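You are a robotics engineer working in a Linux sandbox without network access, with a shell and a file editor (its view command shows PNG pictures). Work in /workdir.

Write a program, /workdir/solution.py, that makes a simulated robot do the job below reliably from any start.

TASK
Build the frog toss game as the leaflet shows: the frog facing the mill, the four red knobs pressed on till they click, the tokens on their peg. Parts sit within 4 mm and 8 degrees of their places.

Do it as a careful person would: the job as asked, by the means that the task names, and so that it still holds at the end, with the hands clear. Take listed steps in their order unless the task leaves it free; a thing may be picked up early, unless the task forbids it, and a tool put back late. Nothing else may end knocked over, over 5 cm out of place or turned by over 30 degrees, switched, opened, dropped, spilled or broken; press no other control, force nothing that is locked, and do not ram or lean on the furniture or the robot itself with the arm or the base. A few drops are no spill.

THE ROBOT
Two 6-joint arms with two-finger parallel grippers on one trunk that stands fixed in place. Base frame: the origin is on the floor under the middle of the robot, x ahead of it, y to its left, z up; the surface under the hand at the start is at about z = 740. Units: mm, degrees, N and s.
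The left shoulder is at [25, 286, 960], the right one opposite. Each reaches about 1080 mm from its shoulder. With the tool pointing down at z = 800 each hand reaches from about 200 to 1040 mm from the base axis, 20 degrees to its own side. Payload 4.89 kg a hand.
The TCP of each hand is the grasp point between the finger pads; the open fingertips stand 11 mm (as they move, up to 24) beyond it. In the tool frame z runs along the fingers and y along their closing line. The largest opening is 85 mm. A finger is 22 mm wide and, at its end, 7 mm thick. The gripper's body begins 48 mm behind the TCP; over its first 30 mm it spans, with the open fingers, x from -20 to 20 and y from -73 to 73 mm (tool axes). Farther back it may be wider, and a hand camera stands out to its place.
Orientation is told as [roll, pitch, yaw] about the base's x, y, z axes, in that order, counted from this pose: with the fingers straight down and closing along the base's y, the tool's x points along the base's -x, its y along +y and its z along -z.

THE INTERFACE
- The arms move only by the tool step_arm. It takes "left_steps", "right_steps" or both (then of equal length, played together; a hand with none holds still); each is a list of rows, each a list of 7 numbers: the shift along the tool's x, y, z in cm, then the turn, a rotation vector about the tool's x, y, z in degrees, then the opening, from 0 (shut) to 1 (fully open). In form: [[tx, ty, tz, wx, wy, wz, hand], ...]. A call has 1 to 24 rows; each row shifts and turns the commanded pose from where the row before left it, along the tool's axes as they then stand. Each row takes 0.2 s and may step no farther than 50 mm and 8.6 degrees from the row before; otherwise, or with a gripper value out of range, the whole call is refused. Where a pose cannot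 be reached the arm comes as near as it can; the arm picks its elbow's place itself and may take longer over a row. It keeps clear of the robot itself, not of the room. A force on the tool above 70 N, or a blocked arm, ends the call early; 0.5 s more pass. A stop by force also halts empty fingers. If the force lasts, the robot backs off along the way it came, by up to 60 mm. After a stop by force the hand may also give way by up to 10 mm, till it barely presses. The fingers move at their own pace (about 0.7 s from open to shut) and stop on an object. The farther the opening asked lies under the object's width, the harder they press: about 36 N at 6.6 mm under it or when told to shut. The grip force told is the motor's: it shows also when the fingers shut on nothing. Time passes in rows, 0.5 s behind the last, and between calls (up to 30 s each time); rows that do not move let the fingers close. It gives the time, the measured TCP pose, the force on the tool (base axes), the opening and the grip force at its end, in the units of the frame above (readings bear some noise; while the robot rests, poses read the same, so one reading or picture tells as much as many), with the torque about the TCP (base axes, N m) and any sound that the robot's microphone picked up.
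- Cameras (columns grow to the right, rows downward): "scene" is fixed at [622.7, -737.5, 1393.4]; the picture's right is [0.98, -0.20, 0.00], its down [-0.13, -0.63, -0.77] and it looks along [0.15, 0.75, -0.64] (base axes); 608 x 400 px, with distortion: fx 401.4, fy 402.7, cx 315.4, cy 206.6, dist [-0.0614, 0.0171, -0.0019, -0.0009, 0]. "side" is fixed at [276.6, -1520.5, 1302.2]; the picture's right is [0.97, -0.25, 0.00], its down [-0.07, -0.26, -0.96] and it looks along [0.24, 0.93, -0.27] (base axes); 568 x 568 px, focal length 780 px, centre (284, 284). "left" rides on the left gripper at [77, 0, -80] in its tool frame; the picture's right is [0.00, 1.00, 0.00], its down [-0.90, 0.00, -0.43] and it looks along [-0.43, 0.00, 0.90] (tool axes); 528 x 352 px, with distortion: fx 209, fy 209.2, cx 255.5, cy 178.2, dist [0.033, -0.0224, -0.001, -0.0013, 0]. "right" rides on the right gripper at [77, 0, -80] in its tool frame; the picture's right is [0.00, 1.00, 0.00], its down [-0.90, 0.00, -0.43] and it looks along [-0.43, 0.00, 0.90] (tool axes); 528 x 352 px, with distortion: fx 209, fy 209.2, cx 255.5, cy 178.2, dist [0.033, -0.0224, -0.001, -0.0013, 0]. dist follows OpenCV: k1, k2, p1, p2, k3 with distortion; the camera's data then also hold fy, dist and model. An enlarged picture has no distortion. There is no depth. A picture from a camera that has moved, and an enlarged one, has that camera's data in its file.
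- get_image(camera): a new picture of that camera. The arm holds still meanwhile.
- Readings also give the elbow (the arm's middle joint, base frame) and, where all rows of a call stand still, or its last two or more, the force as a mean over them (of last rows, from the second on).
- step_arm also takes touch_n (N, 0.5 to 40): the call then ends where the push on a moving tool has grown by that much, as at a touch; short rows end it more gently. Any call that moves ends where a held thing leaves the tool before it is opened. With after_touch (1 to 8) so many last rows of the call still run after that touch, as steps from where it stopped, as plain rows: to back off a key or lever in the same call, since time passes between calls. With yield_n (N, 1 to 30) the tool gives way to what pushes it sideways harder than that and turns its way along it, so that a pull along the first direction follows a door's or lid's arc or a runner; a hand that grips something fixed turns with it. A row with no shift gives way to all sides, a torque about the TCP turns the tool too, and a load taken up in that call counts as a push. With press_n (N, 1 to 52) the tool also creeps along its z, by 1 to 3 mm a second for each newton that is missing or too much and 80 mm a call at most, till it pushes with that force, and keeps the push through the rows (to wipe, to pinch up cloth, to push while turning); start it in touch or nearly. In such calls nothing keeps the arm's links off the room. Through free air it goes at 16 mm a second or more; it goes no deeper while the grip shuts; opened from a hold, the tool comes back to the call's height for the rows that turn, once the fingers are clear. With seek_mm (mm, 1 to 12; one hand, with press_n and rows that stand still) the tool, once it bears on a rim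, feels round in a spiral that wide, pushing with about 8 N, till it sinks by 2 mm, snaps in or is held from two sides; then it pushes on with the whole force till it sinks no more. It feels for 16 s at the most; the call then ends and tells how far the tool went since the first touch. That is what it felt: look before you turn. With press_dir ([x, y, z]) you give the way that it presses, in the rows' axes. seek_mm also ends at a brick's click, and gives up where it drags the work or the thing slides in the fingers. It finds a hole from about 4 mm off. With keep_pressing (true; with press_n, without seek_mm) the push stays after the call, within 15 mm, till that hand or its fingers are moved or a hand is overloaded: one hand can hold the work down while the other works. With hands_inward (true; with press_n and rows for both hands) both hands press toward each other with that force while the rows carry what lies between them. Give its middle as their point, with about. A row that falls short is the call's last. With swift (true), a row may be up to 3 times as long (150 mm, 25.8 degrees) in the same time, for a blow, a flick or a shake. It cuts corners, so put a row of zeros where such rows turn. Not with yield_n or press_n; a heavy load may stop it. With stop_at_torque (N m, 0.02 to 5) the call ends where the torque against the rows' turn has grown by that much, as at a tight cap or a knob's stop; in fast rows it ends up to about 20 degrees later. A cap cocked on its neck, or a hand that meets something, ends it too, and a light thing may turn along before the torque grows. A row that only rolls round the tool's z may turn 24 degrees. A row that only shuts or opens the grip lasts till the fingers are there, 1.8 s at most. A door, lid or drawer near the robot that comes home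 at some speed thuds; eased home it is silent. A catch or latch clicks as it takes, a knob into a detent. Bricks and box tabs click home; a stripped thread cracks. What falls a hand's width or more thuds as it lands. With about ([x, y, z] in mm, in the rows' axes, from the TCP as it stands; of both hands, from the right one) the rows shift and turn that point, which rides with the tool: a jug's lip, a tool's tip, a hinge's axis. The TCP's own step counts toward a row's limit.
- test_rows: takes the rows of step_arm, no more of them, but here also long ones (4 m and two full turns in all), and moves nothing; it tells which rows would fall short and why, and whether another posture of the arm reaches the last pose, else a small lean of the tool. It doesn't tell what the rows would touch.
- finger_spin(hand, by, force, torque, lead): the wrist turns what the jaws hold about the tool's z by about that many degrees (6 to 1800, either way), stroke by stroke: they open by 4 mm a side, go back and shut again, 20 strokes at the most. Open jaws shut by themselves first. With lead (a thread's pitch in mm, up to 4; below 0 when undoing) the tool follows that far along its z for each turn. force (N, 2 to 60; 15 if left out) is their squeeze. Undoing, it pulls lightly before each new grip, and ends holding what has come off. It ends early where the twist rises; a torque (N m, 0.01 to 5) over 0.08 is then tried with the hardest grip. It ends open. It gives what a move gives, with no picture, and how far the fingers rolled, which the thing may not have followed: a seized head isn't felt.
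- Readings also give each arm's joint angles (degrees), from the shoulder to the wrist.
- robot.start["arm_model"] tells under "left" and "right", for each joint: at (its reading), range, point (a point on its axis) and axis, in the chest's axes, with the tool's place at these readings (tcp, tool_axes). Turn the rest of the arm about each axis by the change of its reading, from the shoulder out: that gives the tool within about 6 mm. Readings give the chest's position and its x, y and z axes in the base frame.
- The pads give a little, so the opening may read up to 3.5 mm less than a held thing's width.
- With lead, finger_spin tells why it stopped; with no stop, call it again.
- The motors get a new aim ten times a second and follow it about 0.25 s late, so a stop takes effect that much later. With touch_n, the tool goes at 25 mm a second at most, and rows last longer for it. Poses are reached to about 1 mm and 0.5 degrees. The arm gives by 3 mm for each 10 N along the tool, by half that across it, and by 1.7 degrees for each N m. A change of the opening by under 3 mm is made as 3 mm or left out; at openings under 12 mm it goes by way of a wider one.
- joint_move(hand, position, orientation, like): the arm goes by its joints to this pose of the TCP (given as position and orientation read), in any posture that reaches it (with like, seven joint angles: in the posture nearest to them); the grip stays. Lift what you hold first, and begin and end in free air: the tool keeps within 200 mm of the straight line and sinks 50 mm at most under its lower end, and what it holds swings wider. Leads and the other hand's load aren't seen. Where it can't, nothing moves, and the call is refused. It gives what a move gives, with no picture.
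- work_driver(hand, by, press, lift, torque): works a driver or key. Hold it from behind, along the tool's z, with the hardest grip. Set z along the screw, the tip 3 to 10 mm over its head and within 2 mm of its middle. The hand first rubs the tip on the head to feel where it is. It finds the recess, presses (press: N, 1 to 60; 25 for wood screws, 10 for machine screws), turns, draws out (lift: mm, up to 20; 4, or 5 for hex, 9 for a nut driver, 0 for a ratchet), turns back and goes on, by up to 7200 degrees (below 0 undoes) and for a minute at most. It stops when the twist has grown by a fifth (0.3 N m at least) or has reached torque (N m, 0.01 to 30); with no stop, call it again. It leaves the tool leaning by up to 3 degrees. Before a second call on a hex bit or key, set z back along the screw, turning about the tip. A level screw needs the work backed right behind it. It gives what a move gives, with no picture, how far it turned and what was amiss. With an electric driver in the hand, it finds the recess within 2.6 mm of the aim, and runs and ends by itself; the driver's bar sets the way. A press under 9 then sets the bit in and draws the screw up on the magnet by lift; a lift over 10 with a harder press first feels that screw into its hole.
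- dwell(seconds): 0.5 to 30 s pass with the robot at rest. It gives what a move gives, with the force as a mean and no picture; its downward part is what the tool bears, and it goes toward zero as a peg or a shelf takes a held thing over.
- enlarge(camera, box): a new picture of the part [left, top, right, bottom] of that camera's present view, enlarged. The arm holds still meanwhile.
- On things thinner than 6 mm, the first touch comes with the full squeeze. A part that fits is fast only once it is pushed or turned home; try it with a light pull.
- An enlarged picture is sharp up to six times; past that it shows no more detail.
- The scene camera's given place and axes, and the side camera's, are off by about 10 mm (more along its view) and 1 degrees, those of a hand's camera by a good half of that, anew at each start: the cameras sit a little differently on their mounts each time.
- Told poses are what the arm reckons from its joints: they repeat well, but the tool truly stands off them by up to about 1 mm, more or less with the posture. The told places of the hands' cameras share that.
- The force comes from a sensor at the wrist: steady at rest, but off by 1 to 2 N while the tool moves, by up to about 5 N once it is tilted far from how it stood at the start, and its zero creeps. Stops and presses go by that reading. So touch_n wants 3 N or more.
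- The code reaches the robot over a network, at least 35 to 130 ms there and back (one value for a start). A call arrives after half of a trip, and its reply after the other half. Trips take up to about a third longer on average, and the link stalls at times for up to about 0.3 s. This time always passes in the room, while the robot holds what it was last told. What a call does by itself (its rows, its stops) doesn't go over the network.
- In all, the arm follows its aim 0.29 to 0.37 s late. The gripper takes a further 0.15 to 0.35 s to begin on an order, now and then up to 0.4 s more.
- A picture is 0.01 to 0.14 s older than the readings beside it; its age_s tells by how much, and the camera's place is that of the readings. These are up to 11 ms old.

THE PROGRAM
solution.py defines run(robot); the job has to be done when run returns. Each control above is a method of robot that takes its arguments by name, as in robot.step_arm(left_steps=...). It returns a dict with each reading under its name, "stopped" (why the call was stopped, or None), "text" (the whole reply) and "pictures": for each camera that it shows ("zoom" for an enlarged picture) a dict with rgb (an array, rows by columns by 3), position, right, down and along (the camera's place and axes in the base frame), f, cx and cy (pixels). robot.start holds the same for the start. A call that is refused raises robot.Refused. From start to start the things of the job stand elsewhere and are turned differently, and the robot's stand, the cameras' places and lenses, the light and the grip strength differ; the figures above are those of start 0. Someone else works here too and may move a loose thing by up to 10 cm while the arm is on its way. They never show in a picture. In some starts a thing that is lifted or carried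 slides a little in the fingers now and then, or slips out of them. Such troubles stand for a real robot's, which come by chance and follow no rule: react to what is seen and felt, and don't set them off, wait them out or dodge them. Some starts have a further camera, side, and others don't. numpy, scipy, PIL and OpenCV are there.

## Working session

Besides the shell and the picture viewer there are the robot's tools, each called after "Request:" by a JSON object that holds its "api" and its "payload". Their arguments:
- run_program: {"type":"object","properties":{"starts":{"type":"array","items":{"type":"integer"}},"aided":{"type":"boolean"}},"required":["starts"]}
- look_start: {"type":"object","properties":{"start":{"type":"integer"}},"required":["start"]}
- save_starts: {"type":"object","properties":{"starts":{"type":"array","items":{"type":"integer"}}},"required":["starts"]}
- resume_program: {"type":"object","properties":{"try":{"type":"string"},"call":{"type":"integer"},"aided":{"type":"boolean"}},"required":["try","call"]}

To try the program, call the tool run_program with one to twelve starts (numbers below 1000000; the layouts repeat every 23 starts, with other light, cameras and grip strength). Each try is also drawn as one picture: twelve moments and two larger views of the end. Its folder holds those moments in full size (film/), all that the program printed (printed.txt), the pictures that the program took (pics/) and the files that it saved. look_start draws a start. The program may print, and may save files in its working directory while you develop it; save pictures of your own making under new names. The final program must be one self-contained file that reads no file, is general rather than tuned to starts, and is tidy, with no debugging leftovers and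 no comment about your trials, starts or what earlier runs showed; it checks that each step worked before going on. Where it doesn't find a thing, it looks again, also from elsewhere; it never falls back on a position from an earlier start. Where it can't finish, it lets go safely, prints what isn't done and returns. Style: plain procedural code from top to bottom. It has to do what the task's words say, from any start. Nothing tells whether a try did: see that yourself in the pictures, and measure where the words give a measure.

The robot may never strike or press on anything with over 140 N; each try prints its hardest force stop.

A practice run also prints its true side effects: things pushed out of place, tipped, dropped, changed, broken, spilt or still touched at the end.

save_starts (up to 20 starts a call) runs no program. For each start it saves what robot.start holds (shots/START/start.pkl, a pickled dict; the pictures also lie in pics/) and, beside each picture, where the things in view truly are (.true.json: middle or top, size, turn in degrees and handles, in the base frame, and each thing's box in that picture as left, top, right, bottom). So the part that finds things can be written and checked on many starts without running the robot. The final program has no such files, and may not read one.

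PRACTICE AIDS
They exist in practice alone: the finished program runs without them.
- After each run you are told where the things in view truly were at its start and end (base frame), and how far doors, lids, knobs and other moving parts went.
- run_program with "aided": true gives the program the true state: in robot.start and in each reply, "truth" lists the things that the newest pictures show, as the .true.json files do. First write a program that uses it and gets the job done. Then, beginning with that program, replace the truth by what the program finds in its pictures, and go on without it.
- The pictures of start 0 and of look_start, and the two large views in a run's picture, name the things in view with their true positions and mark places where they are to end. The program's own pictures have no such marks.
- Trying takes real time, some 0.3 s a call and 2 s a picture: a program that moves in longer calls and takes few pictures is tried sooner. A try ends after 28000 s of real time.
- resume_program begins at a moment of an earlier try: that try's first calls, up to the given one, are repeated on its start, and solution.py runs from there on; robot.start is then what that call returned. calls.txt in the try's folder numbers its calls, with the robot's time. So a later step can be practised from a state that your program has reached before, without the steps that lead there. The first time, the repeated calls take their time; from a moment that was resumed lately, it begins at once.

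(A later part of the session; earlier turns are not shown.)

```bash
cd /workdir; cat src/f_find.py
```

```text
# ---------------------------------------------------------------- finding things by their colour

def silhouette(picture, thing):
    filled = np.zeros(picture.rgb.shape[:2], np.uint8)
    for solid in thing.model.solids:
        pixels = project(picture, carry(thing.T, solid)).clip(-5000, 5000)
        cv2.fillConvexPoly(filled, cv2.convexHull(np.int32(pixels.round())), 1)
    return filled


def coloured(picture, colour):
    """How well each pixel fits a colour of the game (0 to 255). The cabinet's own green counts neither way."""
    if colour not in picture.masks:
        red, green, blue = cv2.split(np.log(picture.rgb + np.float32(3)))
        u, v, light = red - green, blue - green, np.maximum(np.maximum(red, green), blue)
        around = cv2.resize(cv2.medianBlur(np.uint8(light[::4, ::4] * 45), 31), light.shape[::-1]) / np.float32(45)
        margin = {"red": lambda: np.minimum(u + 0.55 * v - 0.33, (u + 0.55 * v - 0.3) / 6),
                  "blue": lambda: np.minimum(v - 0.12, -u - 0.05),
                  "green": lambda: np.minimum(-u - 0.14, 0.1 - v),
                  "brass": lambda: np.minimum(-0.27 - v - 1.9 * u, u + 0.1),
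                  "black": lambda: np.minimum((around - light - 0.55) / 2, 0.15 + 0.2 * (around - light - 0.6) - np.maximum(abs(u - 0.08), abs(v + 0.2) / 2)),
                  "cream": lambda: np.minimum(np.minimum(0.17 - u, u + 0.04), np.minimum(0.17 - abs(v + 0.28), (light - 4.7) / 3)),
                  "white": lambda: np.minimum(0.1 - np.maximum(abs(u - 0.02), abs(v + 0.03)), (light - 4.4) / 3)}[colour]()
        picture.masks = {colour: np.uint8(np.clip(0.5 + margin / 0.12, 0, 1) * 255)}
        for cabinet in all_of("cabinet") if colour == "green" else ():
            picture.masks[colour][(silhouette(picture, cabinet) > 0) & (margin > 0)] = 128
    return picture.masks[colour]


PLAN = SimpleNamespace(low=np.array([400.0, -600.0]), size=(270, 460), step=3.0)


def plan_view(picture, image, height):
    """An image of the picture's size, as it falls on a level plane."""
    plane = np.c_[X * PLAN.step, Y * PLAN.step, (*PLAN.low, height) - picture.eye[:3, 3]]
    warp = np.c_[X * picture.f, Y * picture.f, (*picture.centre, 1)] @ picture.eye[:3, :3].T @ plane
    return cv2.warpPerspective(image, warp, PLAN.size, flags=cv2.WARP_INVERSE_MAP | cv2.INTER_LINEAR)


def seen_from(group, points):
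    seen = np.any([in_frame(picture, points, 1) for picture in group], 0)
    seen[seen] = unhidden(group[0].eye[:3, 3], points[seen], world.things, group[0].balls)
    return seen


def colour_volume(group, colour, heights):
    """What one station shows of a colour on level planes, by x, y and height."""
    return np.dstack([np.max([plan_view(picture, coloured(picture, colour), height) for picture in group], 0).T for height in heights])


def colour_spots(pictures, colour):
    """Places, not taken by known things, at which the stations agree on a patch of a colour; the surest come first."""
    heights, stations = np.arange(TABLE + 5, TABLE + 110, 6), stations_of(pictures)
    volumes = [colour_volume(group, colour, heights) for group in stations]
    votes = ndimage.uniform_filter(np.sum(volumes, 0, np.float32) / 255, (3, 3, 1))
    cells = np.argwhere((votes > 1.3) & (votes == ndimage.maximum_filter(votes, (5, 5, 3))))
    places = np.c_[PLAN.low + PLAN.step * cells[:, :2], heights[cells[:, 2]]]
    seen = np.array([seen_from(group, places) for group in stations])
    ayes = (seen * np.array([volume[tuple(cells.T)] / 255 for volume in volumes])).sum(0)
    merit = ayes / (seen.sum(0) + 1.2)
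    around = ndimage.uniform_filter(votes, (29, 29, 1))[tuple(cells.T)] / votes[tuple(cells.T)]
    return places[merit > 0.45][np.argsort((around - 1.5 * merit)[merit > 0.45])]


def ground(places, things):
    """The height of the highest surface at each of some places (x, y)."""
    heights = np.arange(TABLE + 0.5, TABLE + 150)
    columns = np.array([(x, y, z) for x, y in places for z in heights])
    filled = np.zeros(len(columns), bool)
    for thing in things:
        if norm(middle_of(thing)[:2] - places).min() < thing.model.radius:
            filled |= distance_to(thing.model.rough, carry(inv(thing.T), columns)) < 0
    return np.maximum((filled.reshape(len(places), -1) * (heights + 0.5)).max(1), TABLE)


@functools.cache
def coloured_body(kind):
    """The centre of a part's coloured body, and points spread through it, counted from there."""
    points, depth = bulk(kind)
    points = spread(points[(depth < -0.6) & (abs(points[:, 0]) < (20.5 if kind == "mill" else np.inf))][:5000], 520)
    return points.mean(0), np.float32(points - points.mean(0))


def colour_patches(pictures, colour, place, cell):
    """For the nearest stations, the view around a place in cells of a size: 1 has the colour, -1 has not, 0 is hidden."""
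    patches = []
    for group in sorted(stations_of(pictures), key=lambda group: norm(group[0].eye[:3, 3] - place) / group[0].f):
        back = group[0].eye[:3, 3] - place
        axes = turn(turn_onto(Z, back))
        points = place + np.c_[grid(*[np.arange(-40, 41) * cell] * 2), np.zeros(81 * 81)] @ axes.T
        group = [picture for picture in group if in_frame(picture, points[::7]).any()]
        if len(patches) < 8 and any(in_frame(picture, place) for picture in group):
            blurred = points + grid((-0.35, 0.35), (-0.35, 0.35), 0)[:, None] @ axes.T * cell
            fits = np.max([sample(coloured(picture, colour), project(picture, blurred)) for picture in group], (0, 1))
            nearer = points.reshape(81, 81, 3)[1::3, 1::3].reshape(-1, 3)
            seen = seen_from(group, nearer + unit(group[0].eye[:3, 3] - nearer) * np.maximum(place[2] + 3 - nearer[:, 2:], 0) * 1.5)
            values = (fits.reshape(81, 81) / 127.5 - 1) * np.kron(seen.reshape(27, 27), np.ones((3, 3)))
            patches.append(SimpleNamespace(values=np.float32(values.T), axes=np.float32(axes), distance=np.float32(norm(back))))
    return patches


def silhouette_scores(body, turns, shifts, patches, cell):
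    """How much of the colour the silhouette of a body covers, by turn and shift, as a share of its own area."""
    scores, areas = 0, 1
    for patch in patches:
        seen = body @ (np.float32(turns).transpose(0, 2, 1) @ patch.axes)
        cells = (seen[..., :2] / (cell - seen[..., 2:] * (cell / patch.distance)) + 14).astype(int).clip(0, 27)
        silhouettes = np.zeros((len(turns), 28 * 28), np.float32)
        silhouettes[np.arange(len(turns))[:, None], cells[..., 0] * 28 + cells[..., 1]] = 1
        places = grid(*[np.arange(28) + 26.5] * 2) + (shifts @ patch.axes)[:, None, :2] / cell
        values = sample(patch.values, places)
        scores, areas = scores + silhouettes @ values.T, areas + silhouettes.mean(0) @ (0.2 + 0.8 * abs(values).mean(0))
    return scores / areas


def likely_poses(pictures, kind, place):
    """The poses of a part near a place whose silhouettes fit its colour best, with a score for each."""
    centre, body = coloured_body(kind)
    cell = float(norm(body).max()) / 11
    anyhow, resting = Rotation.random(350, 0).as_matrix(), (ANY_TURN[:, None] @ resting_poses(kind)).reshape(-1, 4, 4)
    patches, shifts = colour_patches(pictures, COLOURS[kind], place, cell), grid(*[np.arange(-5, 6) * 2 * cell] * 3)
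    if len(patches) < 2:
        return []
    scores = silhouette_scores(body, anyhow[:120], shifts, patches, cell)
    place = place + shifts[np.sort(scores, 0)[-10:].mean(0).argmax()]
    patches, shifts = colour_patches(pictures, COLOURS[kind], place, cell), grid(*[np.arange(-4, 5) * 0.8 * cell] * 3)
    levels = np.unique(ground(place[:2] + grid((-12, 0, 12), (-12, 0, 12)), world.things))
    turns, guesses = np.vstack([resting[:, :3, :3], anyhow]), []
    for scatter in (0, 7):
        scores = silhouette_scores(body, turns, shifts, patches, cell)
        lowest = (turns[:, 2] @ (SHAPES[kind].corners - centre).T).min(1)[:, None] + (place + shifts)[:, 2]
        scores -= 0.05 * np.maximum(TABLE - lowest - 0.4 * cell, 0) / cell
        if not scatter:
            scores[:len(resting)] += 0.04 * (abs(lowest[:len(resting), :, None] - levels).min(2) < 0.5 * cell)
        best = np.argsort(-scores.max(1))[:30]
        guesses += [(scores[k].max(), pose(place + shifts[scores[k].argmax()] - turns[k] @ centre, turns[k])) for k in best]
        turns = turn(np.random.default_rng(0).normal(0, 6, (300, 3))) @ np.repeat(turns[best], 10, 0)
    chosen = []
    for score, T in sorted(guesses, key=lambda guess: -guess[0]):
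        if len(chosen) < 5 and all(apartness(kind, T, other) > 0.1 * SHAPES[kind].radius for _, other in chosen):
            chosen.append((score, T))
    return chosen


def best_pictures(pictures, place, count):
    """For the stations that show a place largest, the picture of each that has it nearest its middle."""
    shown = [min(group, key=lambda picture: norm(project(picture, place) - LENS.size / 2))
             for group in stations_of(pictures)]
    shown = [picture for picture in shown if in_frame(picture, place, -10)]
    return sorted(shown, key=lambda picture: norm(picture.eye[:3, 3] - place) / picture.f)[:count]


def plausible(thing):
    """Whether a thing rests on something without being sunk into it, and is not one that is known already."""
    dots = dots_of(thing)
    gaps = [distance_to(other.model.rough, carry(inv(other.T), dots)) for other in world.things
            if norm(middle_of(other) - middle_of(thing)) < other.model.radius + thing.model.radius]
    gaps = np.sort(np.min([dots[:, 2] - TABLE] + gaps, 0))
    known = any(norm(middle_of(other) - middle_of(thing)) < (5 if thing.kind == "token" else 11) for other in all_of(thing.kind))
    return bool(gaps[0] < 6 and gaps[22] > -2.5 and not known)


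def rest_on_ground(thing):
    """A thing that is found about level with the table or the tray stands right on it."""
    level = ground(middle_of(thing)[None, :2], all_of("tray"))[0]
    gap = dots_of(thing)[:, 2].min() - level
    if level <= TRAY and -4.5 < gap < 1.5:
        thing.T = shifted(thing.T, -Z * gap)


def spill(thing, pictures):
    """How much of a part's colour there is just outside its outline."""
    shares = []
    for picture in pictures:
        inside, pixels = silhouette(picture, thing), picture.f / norm(middle_of(thing) - picture.eye[:3, 3])
        near, far = (cv2.dilate(inside, np.ones((2 * int(mm * pixels) + 1,) * 2, np.uint8)) for mm in (1.5, 5))
        shares += [coloured(picture, COLOURS[thing.kind])[far > near].mean() / 255] if (far > near).any() else []
    return np.mean(shares or [1])


def recognise(pictures, kinds, place):
    """The part, of some kinds that share a colour, that the pictures show at a place; None if there is none."""
    results = []
    for kind in kinds:
        guesses = likely_poses(pictures, kind, place)
        for score, T in guesses:
            if score > max(guesses[0][0] - 0.12, 0.33):
                thing = new_thing(kind, T)
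                for reach in (3.5, 2) if kind in SMALL else (12, 6, 2.5):
                    views = best_pictures(pictures, middle_of(thing), 7)
                    found = fit([thing], [LOOSE], views, reach)[0]
                rest_on_ground(thing)
                thing.spill = spill(thing, views)  # dev
                merit = found + score / 2 - max(spill(thing, views) - 0.15, 0) / 2
                mistaken = sum(norm(middle_of(thing) - other) < 20 for other in world.mistakes)
                thing.merit = merit - 0.15 * mistaken
                results += [thing] if found > 0.4 and merit > 0.72 and mistaken < 3 and plausible(thing) else []
                if found > 0.7 and kind != "knob":
                    break
    return max(results, key=lambda thing: thing.merit, default=None)


def face_lettering(board, pictures):
    """Turns what is known of the back board so that its lettering is on its front."""
    votes = 0
    for picture, side in itertools.product(pictures, BOTH):
        patch = carry(board.T, grid(np.arange(-42, 43), 4 * side, np.arange(49, 63)))
        if side * unit(picture.eye[:3, 3] - patch[0]) @ board.T[:3, 1] > 0.35 and in_frame(picture, patch).all():
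            usual, bright = np.percentile(sample(picture.rgb, project(picture, patch))[:, 0], (30, 92))
            votes += side if bright > 1.4 * usual else -side
    if votes > 0:
        board.T = board.T @ spun(180)


def find_by_colour(pictures):
    """Adds missing parts to the known things, as far as the pictures show them. Doubtful ones give way to surer ones."""
    for colour in dict.fromkeys(COLOURS[kind] for kind in COLOURS if missing(kind)):
        kinds, tried, doubtful = [kind for kind in COLOURS if COLOURS[kind] == colour], [], []
        for place in colour_spots(pictures, colour):
            wanted = [kind for kind in kinds if missing(kind)]
            taken = any(distance_to(thing.model.rough, carry(inv(thing.T), [place]))[0]
                        < (8 if thing.kind in (*kinds, "leaflet") else -2) for thing in world.things)
            if wanted and not taken and len(tried) < 14 and all(norm(place - other) > 14 for other in tried):
                tried.append(place)
                thing = recognise(pictures, wanted, place)
                if thing and thing.kind == "back board":
                    face_lettering(thing, pictures)
                if thing:
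                    (world.things if thing.merit > 0.95 else doubtful).append(thing)
        for thing in sorted(doubtful, key=lambda thing: -thing.merit):
            if missing(thing.kind) and all(norm(middle_of(thing) - middle_of(other)) > 12 for other in world.things):
                world.things.append(thing)


# ---------------------------------------------------------------- finding flat-topped things by their outline

def level_edges(pictures, height):
    """A plan of the edges that all views put at the same place on a level: their strength by doubled angle."""
    total, count = np.zeros((*PLAN.size[::-1], 2), np.float32), np.full((*PLAN.size[::-1], 1), 1.5, np.float32)
    for picture in pictures:
        seen = cv2.erode(plan_view(picture, np.ones(picture.rgb.shape[:2], np.uint8), height), np.ones((5, 5)))
        left, top, width, depth = cv2.boundingRect(seen)
        part = np.s_[top:top + depth, left:left + width]
        if seen.any():
            logs = np.log(plan_view(picture, cv2.GaussianBlur(picture.rgb, (0, 0), 1.3), height)[part] + np.float32(15))
            dx, dy = (cv2.Sobel(logs, cv2.CV_32F, *order) for order in ((1, 0), (0, 1)))
            xx, xy, yy = ((a * b).sum(2) for a, b in ((dx, dx), (dx, dy), (dy, dy)))
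            total[part] += np.dstack([xx - yy, 2 * xy]) * (seen[part] / (xx + yy + 0.8))[..., None]
            count[part] += seen[part][..., None]
    total /= count
    return total - cv2.GaussianBlur(total, (0, 0), 3)


def match_outline(pictures, model, height, floor=TABLE):
    """The poses on a floor that best lay a shape's edges at a height over it on those in the pictures."""
    level = model.sharp & (abs(model.at[:, 2] - height) < 0.3) & (abs(model.along[:, 2]) < 0.1)
    points, along = (v[level, 0] + 1j * v[level, 1] for v in (model.at, model.along))
    half, best = int(abs(points).max() / PLAN.step) + 2, []
    edges = np.pad(level_edges(pictures, floor + height), ((half, half), (half, half), (0, 0)))
    for yaw in np.arange(0, 360, 2.5):
        spin = np.exp(1j * np.radians(yaw))
        stencil = np.zeros((2 * half + 1, 2 * half + 1), np.complex64)
        cells = np.round(np.array([(points * spin).imag, (points * spin).real]) / PLAN.step).astype(int) + half
        np.add.at(stencil, tuple(cells), -(along * spin) ** 2 / abs(along))
        scores = cv2.matchTemplate(edges, cv2.GaussianBlur(np.dstack([stencil.real, stencil.imag]), (0, 0), 0.7), cv2.TM_CCORR)
        _, score, _, cell = cv2.minMaxLoc(scores)
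        best.append((score, yaw, *(PLAN.low + PLAN.step * np.array(cell))))
    peaks = sorted((row for k, row in enumerate(best) if row >= max(best[k - 1], best[(k + 1) % len(best)])), reverse=True)
    return [pose((x, y, floor), turn(Z * yaw)) for score, yaw, x, y in peaks[:3] if score > 0.6 * peaks[0][0]]


def match_leaflet(pictures):
    """The poses at which the leaflet's white margins, and what is beside them, fit the pictures best."""
    heights = np.arange(12, 160, 21)
    white = np.sum([colour_volume(group, "white", TABLE + heights) for group in stations_of(pictures)], 0, np.float32)
    white, best = ndimage.uniform_filter(white, (2, 2, 1)), []
    marks = [(side * (210 - 8 * sign), 0.577 * (height - 4.7), level, sign)
             for level, height in enumerate(heights) for side in BOTH for sign in BOTH]
    marks = np.array(marks + [(x, 10 * sign - 4, 0, sign / 2) for x in range(-200, 201, 40) for sign in BOTH])
    for yaw in np.arange(-135, -45, 1.5):
        cells = np.round(marks[:, :3] @ turn(Z * yaw)[:2].T / PLAN.step).astype(int)
        scores = sum(sign * np.roll(white[..., int(level)], -cell, (0, 1)) for cell, (_, _, level, sign) in zip(cells, marks))
        best.append((scores.max(), yaw, *(PLAN.low + PLAN.step * np.array(np.unravel_index(scores.argmax(), scores.shape)))))
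    return [pose((x, y, TABLE), turn(Z * yaw)) for _, yaw, x, y in sorted(best, reverse=True)[:3]]


def showing(pictures, thing, count):
    """So many of the pictures that show a good part of a thing."""
    near = [picture for picture in pictures if in_frame(picture, carry(thing.T, thing.model.dots)).mean() > 0.1]
    return near[::len(near) // count + 1]


def add_standing(pictures, kind, guesses):
    """Adds the thing that stands on the table at the best of some guesses, with the parts that the pictures show in it."""
    results = []
    for T in guesses:
        thing = new_thing(kind, T)
        for reach in (7, 2.5):
            found = fit([thing], [STANDING], showing(pictures, thing, 12), reach)[0]
        if found > 0.5:
            parts = [new_thing(part, thing.T @ pose(place)) for part, place in HOLDS.get(kind, []) if missing(part)]
            shown = [fit([part], [SEATED], showing(pictures, part, 12), 2)[0] for part in parts]
            results.append((found + sum(shown) / 4, thing.T, [part for part, share in zip(parts, shown) if share > 0.35]))
    if results:
        _, T, parts = max(results, key=lambda result: result[0])
        world.things += [new_thing(kind.replace("full ", ""), T)] + parts


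def find_in_places(pictures):
    """Adds missing parts that sit in a holder or in the game."""
    places = [(kind, holder.T @ pose(place)) for name, holds in HOLDS.items() for kind, place in holds
              for holder in all_of(name.replace("full ", ""))]
    places += [(kind, T) for kind in SEATS if ready(kind) for T in free_seats(kind)]
    for kind, T in places:
        part = new_thing(kind, T)
        if missing(kind) and all(norm(middle_of(part) - middle_of(other)) > 4 for other in all_of(kind)):
            if fit([part], [SEATED], showing(pictures, part, 12), 3)[0] > 0.6:
                world.things.append(part)


def find_everything(pictures):
    for kind, height in (("cabinet", 50), ("deck", 12), ("tray", 16)):
        if not all_of(kind):
            add_standing(pictures, kind, match_outline(pictures, SHAPES[kind], height))
    if not all_of("rack"):
        slides = pose(grid((-4, 4), (-2.5, 2.5), 0))
        add_standing(pictures, "full rack", [T @ slide for T in match_outline(pictures, SHAPES["full rack"], 46) for slide in slides])
    if not all_of("leaflet"):
        add_standing(pictures, "leaflet", match_leaflet(pictures))
    find_in_places(pictures)
    find_by_colour(pictures)


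def borne_out(thing, spread, pictures):
    """Whether a thing is where it is thought to be, as far as the pictures show that place."""
    views, before = best_pictures(pictures, middle_of(thing), 7), thing.T
    if sum(len(outline(thing, view)[0]) > 25 for view in views) < 3:
        return True
    found, thing.T = fit([thing], [spread], views, 3)[0], before
    note("   borne", thing.kind, "%.2f" % found) if found < 0.5 else None  # dev
    return found > (0.45 if spread is STANDING else 0.33)


def take_stock(pictures):
    """Brings what is known of all things up to date with some pictures."""
    known = list(world.things)  # dev
    for base in (placed("deck") or all_of("cabinet")):
        if not borne_out(base, STANDING, pictures):
            before = base.T
            guesses = match_outline(pictures, base.model, 12 if base.placed else 50, before[2, 3])
            if best_fit([base], [STANDING], pictures, [before, *guesses], (7, 2.5), 0.7)[0] < 0.5:
                base.T = before
            carry_along()
            note("game now at", base.T[:3, 3], "from", before[:3, 3])
    find_everything(pictures)
    gone = [part for part in obstacles(*world.held.values()) if part.kind in SEATS
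            and not (part.placed and part.kind in (*DIVIDERS, "deck", "knob")) and not borne_out(part, LOOSE, pictures)]
    if gone:
        note("gone:", [(part.kind, middle_of(part).round().tolist()) for part in gone])
        world.things = obstacles(*gone)
        find_everything(pictures)
    note("stock", *["%s%s t%.0f m%.2f" % (t.kind, middle_of(t).round(), angle(t.T[:3, 2], Z), t.merit) for t in world.things if t not in known], "missing", [k for k in COUNTS if missing(k)])
    show(pictures, [t for t in world.things if t not in known], "stock")
```

```bash
cd /workdir; cat src/g_plan.py
```

```text
# ---------------------------------------------------------------- room for the arms

def room(centres, radii, things, enough=15.0):
    """How far sets of balls stay from the table and from things; no more than enough is told."""
    flat, sizes = centres.reshape(-1, 3), np.broadcast_to(radii, centres.shape[:-1]).ravel()
    gaps = np.minimum(flat[:, 2] - sizes - TABLE, enough)
    for thing in things:
        corners = carry(thing.T, box(*zip(thing.model.low, thing.model.high)))
        near = np.arange(len(flat))
        for axis in (1, 0, 2):
            beyond = np.maximum(corners[:, axis].min() - flat[near, axis], flat[near, axis] - corners[:, axis].max())
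            near = near[beyond < sizes[near] + gaps[near]]
        if len(near):
            gaps[near] = np.minimum(gaps[near], distance_to(thing.model.rough, carry(inv(thing.T), flat[near])) - sizes[near])
    return gaps.reshape(centres.shape[:-1]).min(-1)


def arm_room(hand, T, gap, things, enough=15.0):
    """The same for an arm at tool poses. Its big links count as a little bigger than they are."""
    centres, radii = arm_balls(hand, T, gap)
    return room(centres, radii + np.minimum(radii * 0.2, 8) * (radii > 15), things, enough)


def between(mine, theirs, least):
    """The gap between two sets of balls, counting only those from some radius up."""
    (a, r), (b, s) = ((centres[..., radii >= least, :], radii[radii >= least]) for centres, radii in (mine, theirs))
    return (norm(a[..., None, :] - b[..., None, :, :]) - r[:, None] - s).min((-1, -2))


def arms_apart(hand, T, gap):
    """How far an arm at tool poses stays from the other arm."""
    return between(arm_balls(hand, T, gap), arm_balls(OTHER[hand], tool(OTHER[hand]), finger_gap(OTHER[hand])), 8)


def path_room(hand, path):
    """For each pose on a path, how clear the arm and what it holds stay; below zero where the arm cannot go."""
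    held = world.held[hand]
    things = obstacles(held)
    gaps = np.minimum(arm_room(hand, path, finger_gap(hand), things), arms_apart(hand, path, finger_gap(hand)) - 12)
    if held:
        gaps = np.minimum(gaps, room(carry(path @ held.grip, held.model.dots), 3.0, things))
    return np.where(posture(hand, path).spare < -1, -99, gaps)


def route(hand, goal):
    """Tool poses that lead clear of everything to a goal, as low and direct as may be; None if none are found."""
    start = tool(hand)
    ends = path_room(hand, np.array([start, goal]))
    low, upright = max(start[2, 3], goal[2, 3]), np.array([1, 0.4, 0.4, 1])
    for rise, draw_in, right_up in itertools.product((None, 0, 30, 70, 130, 220), (0, 60, 160), (False, True)):
        stops = []
        for T in (start, goal) if rise is not None else ():
            inward = unit(SHOULDER * MIRROR[hand] - T[:3, 3]) * (draw_in, draw_in, 0)
            axes = tool_axes(hand, posture(hand, T).angles * upright) if right_up else T[:3, :3]
            stops.append(pose((*T[:2, 3], low + rise) + inward, axes))
        legs = list(zip([start] + stops, stops + [goal]))
        path = np.vstack([sweep(hand, A, B, 4) for A, B in legs])
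        off = path[:, :3, 3] - np.array([start, goal])[:, None, :3, 3]
        needed = np.minimum(ends, 3)[:, None] - 0.5 + (norm(off[..., :2]) + np.maximum(abs(off[..., 2]) - 60, 0)) / 6
        if (path_room(hand, path) >= needed.min(0).clip(-5, 10)).all():
            return np.vstack([sweep(hand, A, B) for A, B in legs])
    return None


# ---------------------------------------------------------------- ways to hold a part

PINCHES = {"long divider": [(Y, 6, grid((0, 30, 60), 0, 28)), (Z, 38, grid((25, 55), BOTH, 19))],
           "short divider": [(Y, 6, grid((22, 50), 0, 28)), (Z, 38, grid((25, 55), BOTH, 19))],
           "deck": [(Y, 44, grid(0, 40, 21))],
           "knob": [(X, 18.6, grid(0, 0, (11, 14))), (Z, 25, grid(0, 0, 12))],
           "frog": [(X, 40.6, grid(0, (2, 8), 17)), (Y, 38.6, grid((-13, 13), 0, 14)), (X, 30.8, grid(0, -10, 41)),
                    (X, 12, grid(0, 0, 5)), (Y, 16, grid(0, 0, 5))],
           "back board": [(Y, 8, np.array([(x, 0, 76 - abs(x) / 5) for x in (0, -30, 30, -60, 60)])), (Z, 80, grid(0, 0, 51))],
           "post": [(X, 12, grid(0, 0, (25, 31))), (Y, 16, grid(0, 0, (25, 33))), (Z, 44, grid(0, 0, 22))],
           "mill": [(Y, 27.2, grid(0, 0, (-5, 2, 9))), (X, 42, grid(0, 0, 10))],
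           "bridge": [(Y, 14, np.array([(0, 0, 51), (18, 0, 44)])), (X, 58, grid(0, 0, 24))],
           "token": [(X, 32, grid(0, 0, 3.5))]}


@functools.cache
def grips(kind):
    """Tool poses in a part's frame that pinch it, their widths, and a cost for the less secure ones."""
    points, depth = bulk(kind)
    centre, found = points[depth < 0].mean(0), []
    for axis, width, contacts in PINCHES[kind]:
        contact, lean, roll, deep, aside = grid(range(len(contacts)), range(0, 360, 15), (0, 180), (2.5, 5, 9, 14), (-6, 0, 6)).T
        contact, along = contacts[contact.astype(int)], -X if axis is Z else -Z
        axes = turn(lean[:, None] * axis) @ np.c_[np.cross(axis, along), axis, along] @ turn(roll[:, None] * Z)
        T = pose(contact, axes) @ pose(np.c_[aside, 0 * aside, deep - fingertip(width)])
        balls = gripper_balls(width + 1.5)
        gaps = distance_to(SHAPES[kind].rough, carry(T, balls[:, :3]).reshape(-1, 3)).reshape(len(T), -1) - balls[:, 3]
        costs = 2.5 / deep + abs(aside) / 15 + norm((contact - centre)[:, :2]) / 60
        found.append([v[(gaps.min(1) > -0.6) & (gaps[:, balls[:, 3] > 5].min(1) > 3)] for v in (T, np.full(len(T), width), costs, aside == 0)])
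    return SimpleNamespace(**dict(zip(("T", "width", "cost", "centred"), map(np.concatenate, zip(*found)))))


def only(grip, chosen):
    return SimpleNamespace(**{name: values[chosen] for name, values in vars(grip).items()})


def hold_costs(hand, grip, poses, things, own=(), slack=8):
    """How awkward it is to hold a part with each grip (columns) at each of its poses (rows); inf where it can't be done."""
    costs, upward = np.full((len(poses), len(grip.T)), np.inf), poses[:, 2, :3]
    rows, columns = np.nonzero((upward @ grip.T[:, :3, 2].T < -0.48) & (abs(upward @ grip.T[:, :3, 1].T) < 0.6))
    T = poses[rows] @ grip.T[columns]
    spare = np.minimum(posture(hand, T).spare, posture(hand, shifted(T, Z * 50)).spare)
    cost = (angle(T[:, :3, 2], -Z) / 35) ** 2 + 4 * T[:, 2, 1] ** 2 + np.maximum(1 - spare / 30, 0) ** 2
    for other in world.failed:
        cost += 4 * ((norm(T[:, :2, 3] - other[:2, 3]) < 20) & (abs(T[:, :3, 1] @ other[:3, 1]) > 0.9) & (T[:, :3, 2] @ other[:3, 2] > 0.95))
    needed = 0.8 if slack > 6 else -0.3
    for width in np.unique(grip.width):
        some = np.flatnonzero((spare > 2) & (grip.width[columns] == width))
        for opening, height, others in ((slack, 0, [*things, *own]), (0, 0, things), (slack, 14, [*things, *own])):
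            gaps = np.concatenate([arm_room(hand, shifted(T[part], Z * height), min(width + opening, 85), others, 6)
                                   for part in np.array_split(some, len(some) // 1500 + 1)])
            cost[some] += 0.8 / np.maximum(gaps, 0.6)
            some = some[gaps > needed]
        costs[rows[some], columns[some]] = cost[some]
    return costs


PLAIN, TRICKY = [(0, 8)], [(0, 4.5), (-12, 15), (12, 15), (-24, 22), (24, 22)]


def picks(part, things, ways):
    """For each hand the grips that can take a part where it is, with their costs and the part's pose in the shut fingers.

    A way says by how many degrees the shutting fingers may turn the part, and how much wider than it they come down.
    """
    grip, found = grips(part.kind), {}
    sources = [turned_about(part.T, Z * skew, middle_of(part)) @ SYMMETRIES[part.kind] for skew, _ in ways]
    for hand in HANDS:
        costs = np.vstack([hold_costs(hand, grip, poses, things, [part], slack) + abs(skew) / 10 for poses, (skew, slack) in zip(sources, ways)])
        options = SimpleNamespace(T=grip.T, width=grip.width, cost=grip.cost + costs.min(0), source=np.vstack(sources)[costs.argmin(0)])
        if (costs < np.inf).any():
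            found[hand] = only(options, options.cost < np.inf)
    return found


def plan_move(part, options, targets, extra=None):
    """The cheapest of some picks that brings a part to one of some poses: seats, or stopovers with an extra cost each."""
    plans = []
    for hand, grip in options.items():
        costs = 1.5 * hold_costs(hand, grip, targets, obstacles(part)) + grip.cost + (0 if extra is None else extra[:, None])
        if (costs < np.inf).any():
            row, k = np.unravel_index(costs.argmin(), costs.shape)
            plans.append(SimpleNamespace(cost=costs.min(), part=part, hand=hand, source=grip.source[k], target=targets[row],
                                         grip=grip.T[k], width=grip.width[k], way="seat" if extra is None else "aside"))
    return cheapest(plans)


def cheapest(plans):
    return min(filter(None, plans), key=lambda plan: plan.cost, default=None)


# ---------------------------------------------------------------- ways to a seat that take two grips

def table_outline():
    """Lines around all that stands on the table: what lies within them is table top."""
    return ConvexHull(np.vstack([carry(thing.T, thing.model.corners)[:, :2] for thing in world.things])).equations


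def free_spots(part):
    """The roomiest places for a part: on the table's right, middle and left, and on the tray."""
    places = grid(np.arange(500, 900, 10), np.arange(-450, 451, 10), TABLE)
    gaps = 10 - (places[:, :2] @ world.table[:, :2].T + world.table[:, 2]).max(1)
    zones = [abs(places[:, 1] - y) <= 150 for y in (-300, 0, 300)]
    for tray in all_of("tray"):
        flat = carry(tray.T, [(-70, -195, 16), (0, -195, 16), (70, -195, 16), (10, -130, 16), (70, -130, 16)])
        places, gaps = np.vstack([places, flat]), np.r_[gaps, np.full(len(flat), 65)]
        zones = [np.r_[zone, np.zeros(len(flat), bool)] for zone in zones] + [places[:, 2] > TABLE]
    for thing in obstacles(part):
        apart = distance_to(thing.model.rough, carry(inv(thing.T), places + Z * 6)) - 15 * (thing.kind == "cabinet")
        gaps = np.where((thing.kind == "tray") & (places[:, 2] > TABLE), gaps, np.minimum(gaps, apart))
    merit = np.minimum(gaps - part.model.radius, 70) - norm(places[:, :2] - (650, 0)) / 25
    best = [np.where(zone, merit, -999).argmax() for zone in zones]
    return [places[k] for k in best if gaps[k] > min(part.model.radius, 45)]


def lying_clear(part, lies):
    """Poses for a part on the free spots, in some ways of lying, in which it keeps clear of other things."""
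    round_part = len(SYMMETRIES[part.kind]) > 8
    poses = np.array([pose(spot) @ spin @ lie for spot in free_spots(part) for lie in lies
                      for spin in ANY_TURN[::24 if round_part and abs(lie[2, 2]) > 0.9999 else 2]]).reshape(-1, 4, 4)
    return poses[room(carry(shifted(poses, Z * 8), part.model.dots), 0.0, obstacles(part)) > 6]


def stopovers(part):
    """Poses in which a part may be put down to be taken anew, and what it costs to go on from each to a seat."""
    kind, like, rests = part.kind, SYMMETRIES[part.kind], lying_clear(part, resting_poses(part.kind))
    poses, grip = (rests[:, None] @ like).reshape(-1, 4, 4), only(grips(kind), grips(kind).centred)
    holds = np.hstack([hold_costs(hand, grip, poses, obstacles(part)) for hand in HANDS])
    holds = holds.reshape(len(rests), len(like), holds.shape[1]).min(1)
    seating = 1.5 * np.concatenate([hold_costs(hand, grip, seat_poses(kind), obstacles(part)).min(0) for hand in HANDS])
    costs = np.full(len(rests), 50.0)
    for _ in range(3):
        onward = np.minimum(seating, (1.5 * holds + costs[:, None]).min(0, initial=np.inf)) + np.tile(grip.cost, 2)
        costs = np.minimum(costs, 4 + (holds + onward).min(1))
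    return poses, costs.repeat(len(like))


def plan_aside(part):
    """A move that brings a part to a stopover or, failing that, gets a loose neighbour out of the way."""
    neighbours = sorted(loose(*SMALL), key=lambda other: norm(middle_of(other) - middle_of(part)))[:4]
    blockers = [other for other in neighbours if 0 < norm(middle_of(other) - middle_of(part)) < 110]
    for ways in (PLAIN, TRICKY):
        for mover in [part] + blockers:
            if mover is part or picks(part, obstacles(part, mover), ways):
                options = picks(mover, obstacles(mover), ways)
                plan = plan_move(mover, options, *stopovers(mover)) if options else None
                if plan:
                    return plan
    return None


def placed_balls(T, gap):
    balls = gripper_balls(gap)
    return carry(T, balls[:, :3]), balls[:, 3]


def meeting_pose(part, hand, first, second):
    """A pose in the air at which one hand can hold a part with a first grip and the other with a second; or None."""
    upright = pose(axes=turn(turn_onto(first[:3, 2] + second[:3, 2], -Z))) @ pose(-part.model.middle)
    spots = np.array([spot + Z * height for spot in [*free_spots(part), np.array([650, 0, TABLE])] for height in (110, 190)])
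    poses = (pose(spots)[:, None] @ ANY_TURN @ upright).reshape(-1, 4, 4)
    merit = np.minimum(room(carry(poses, part.model.dots), 0.0, obstacles(part), 30), 30)
    for holder, grip in ((hand, first), (OTHER[hand], second)):
        for T in (poses @ grip, poses @ grip @ pose(-Z * 70)):
            merit = np.min([merit, posture(holder, T).spare, arm_room(holder, T, 85, obstacles(part), 30)], 0)
    links = between(arm_balls(hand, poses @ first, 85), arm_balls(OTHER[hand], poses @ second, 85), 40)
    merit = np.minimum(merit, links - 20)
    return poses[(merit - poses[:, 2, 3] / 20).argmax()] if merit[(merit - poses[:, 2, 3] / 20).argmax()] > 12 else None


def plan_handover(part):
    """A pick by one hand, and a grip with which the other can take the part over in the air and bring it to a seat."""
    grip, plans = only(grips(part.kind), grips(part.kind).centred), []
    for hand, options in picks(part, obstacles(part), PLAIN).items():
        seating = 1.5 * hold_costs(OTHER[hand], grip, seat_poses(part.kind), obstacles(part)).min(0) + grip.cost
        pairs = [(options.cost[i] + seating[j] + 4, i, like @ grip.T[j], grip.width[j]) for i in options.cost.argsort()[:40]
                 for j in seating.argsort()[:40] if seating[j] < np.inf for like in SYMMETRIES[part.kind]]
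        tries = 0
        for cost, i, second, width in sorted(pairs, key=lambda pair: pair[0]):
            first = options.T[i]
            if tries < 12 and 55 < angle(first[:3, 2], second[:3, 2]) < 150 and all(
                    between(placed_balls(first, options.width[i] + wider), placed_balls(second, width + wider), 0) > 14 for wider in (0, 16)):
                tries, meeting = tries + 1, meeting_pose(part, hand, first, second)
                if meeting is not None:
                    plans.append(SimpleNamespace(cost=cost, part=part, hand=hand, source=options.source[i], target=meeting, grip=first,
                                                 width=options.width[i], way="across", second=second, second_width=width))
                    break
    return cheapest(plans)


def plan_step(kind):
    """The best move for one of the loose parts of a kind: to its place, or where that is too awkward, to another grip."""
    plans = [plan_move(part, picks(part, obstacles(part), PLAIN), seat_poses(kind)) for part in loose(kind)]
    if kind in (*DIVIDERS, "back board", "bridge") and all(plan is None or plan.cost > 13 for plan in plans):
        plans += map(plan_handover, loose(kind))
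    if all(plan is None or plan.cost > 13 for plan in plans):
        plans.append(next(filter(None, map(plan_aside, loose(kind))), None))
    return cheapest(plans)


def easiest(hand, poses, extra=0):
    """Of some poses for the held part, the one that its present grip allows best; None if it allows none."""
    part = world.held[hand]
    grip = SimpleNamespace(T=inv(part.grip)[None], width=np.array([part.width]))
    costs = hold_costs(hand, grip, poses, obstacles(part), slack=6)[:, 0] + extra
    return poses[costs.argmin()] if (costs < np.inf).any() else None


def hemmed_in():
    """The small parts that no hand could well take once the game has grown up to their turn."""
    things, parts = world.things, []
    for kind in SEATS:
        coming = [new_thing(kind, T) for T in free_seats(kind)]
        for part in loose(kind) if kind in SMALL else []:
            parts += [] if picks(part, [thing for thing in things + coming[:4 * (kind == "knob")] if thing is not part], PLAIN) else [part]
        things = [thing for thing in things if thing.kind != kind or thing.placed] + coming
    return parts
```

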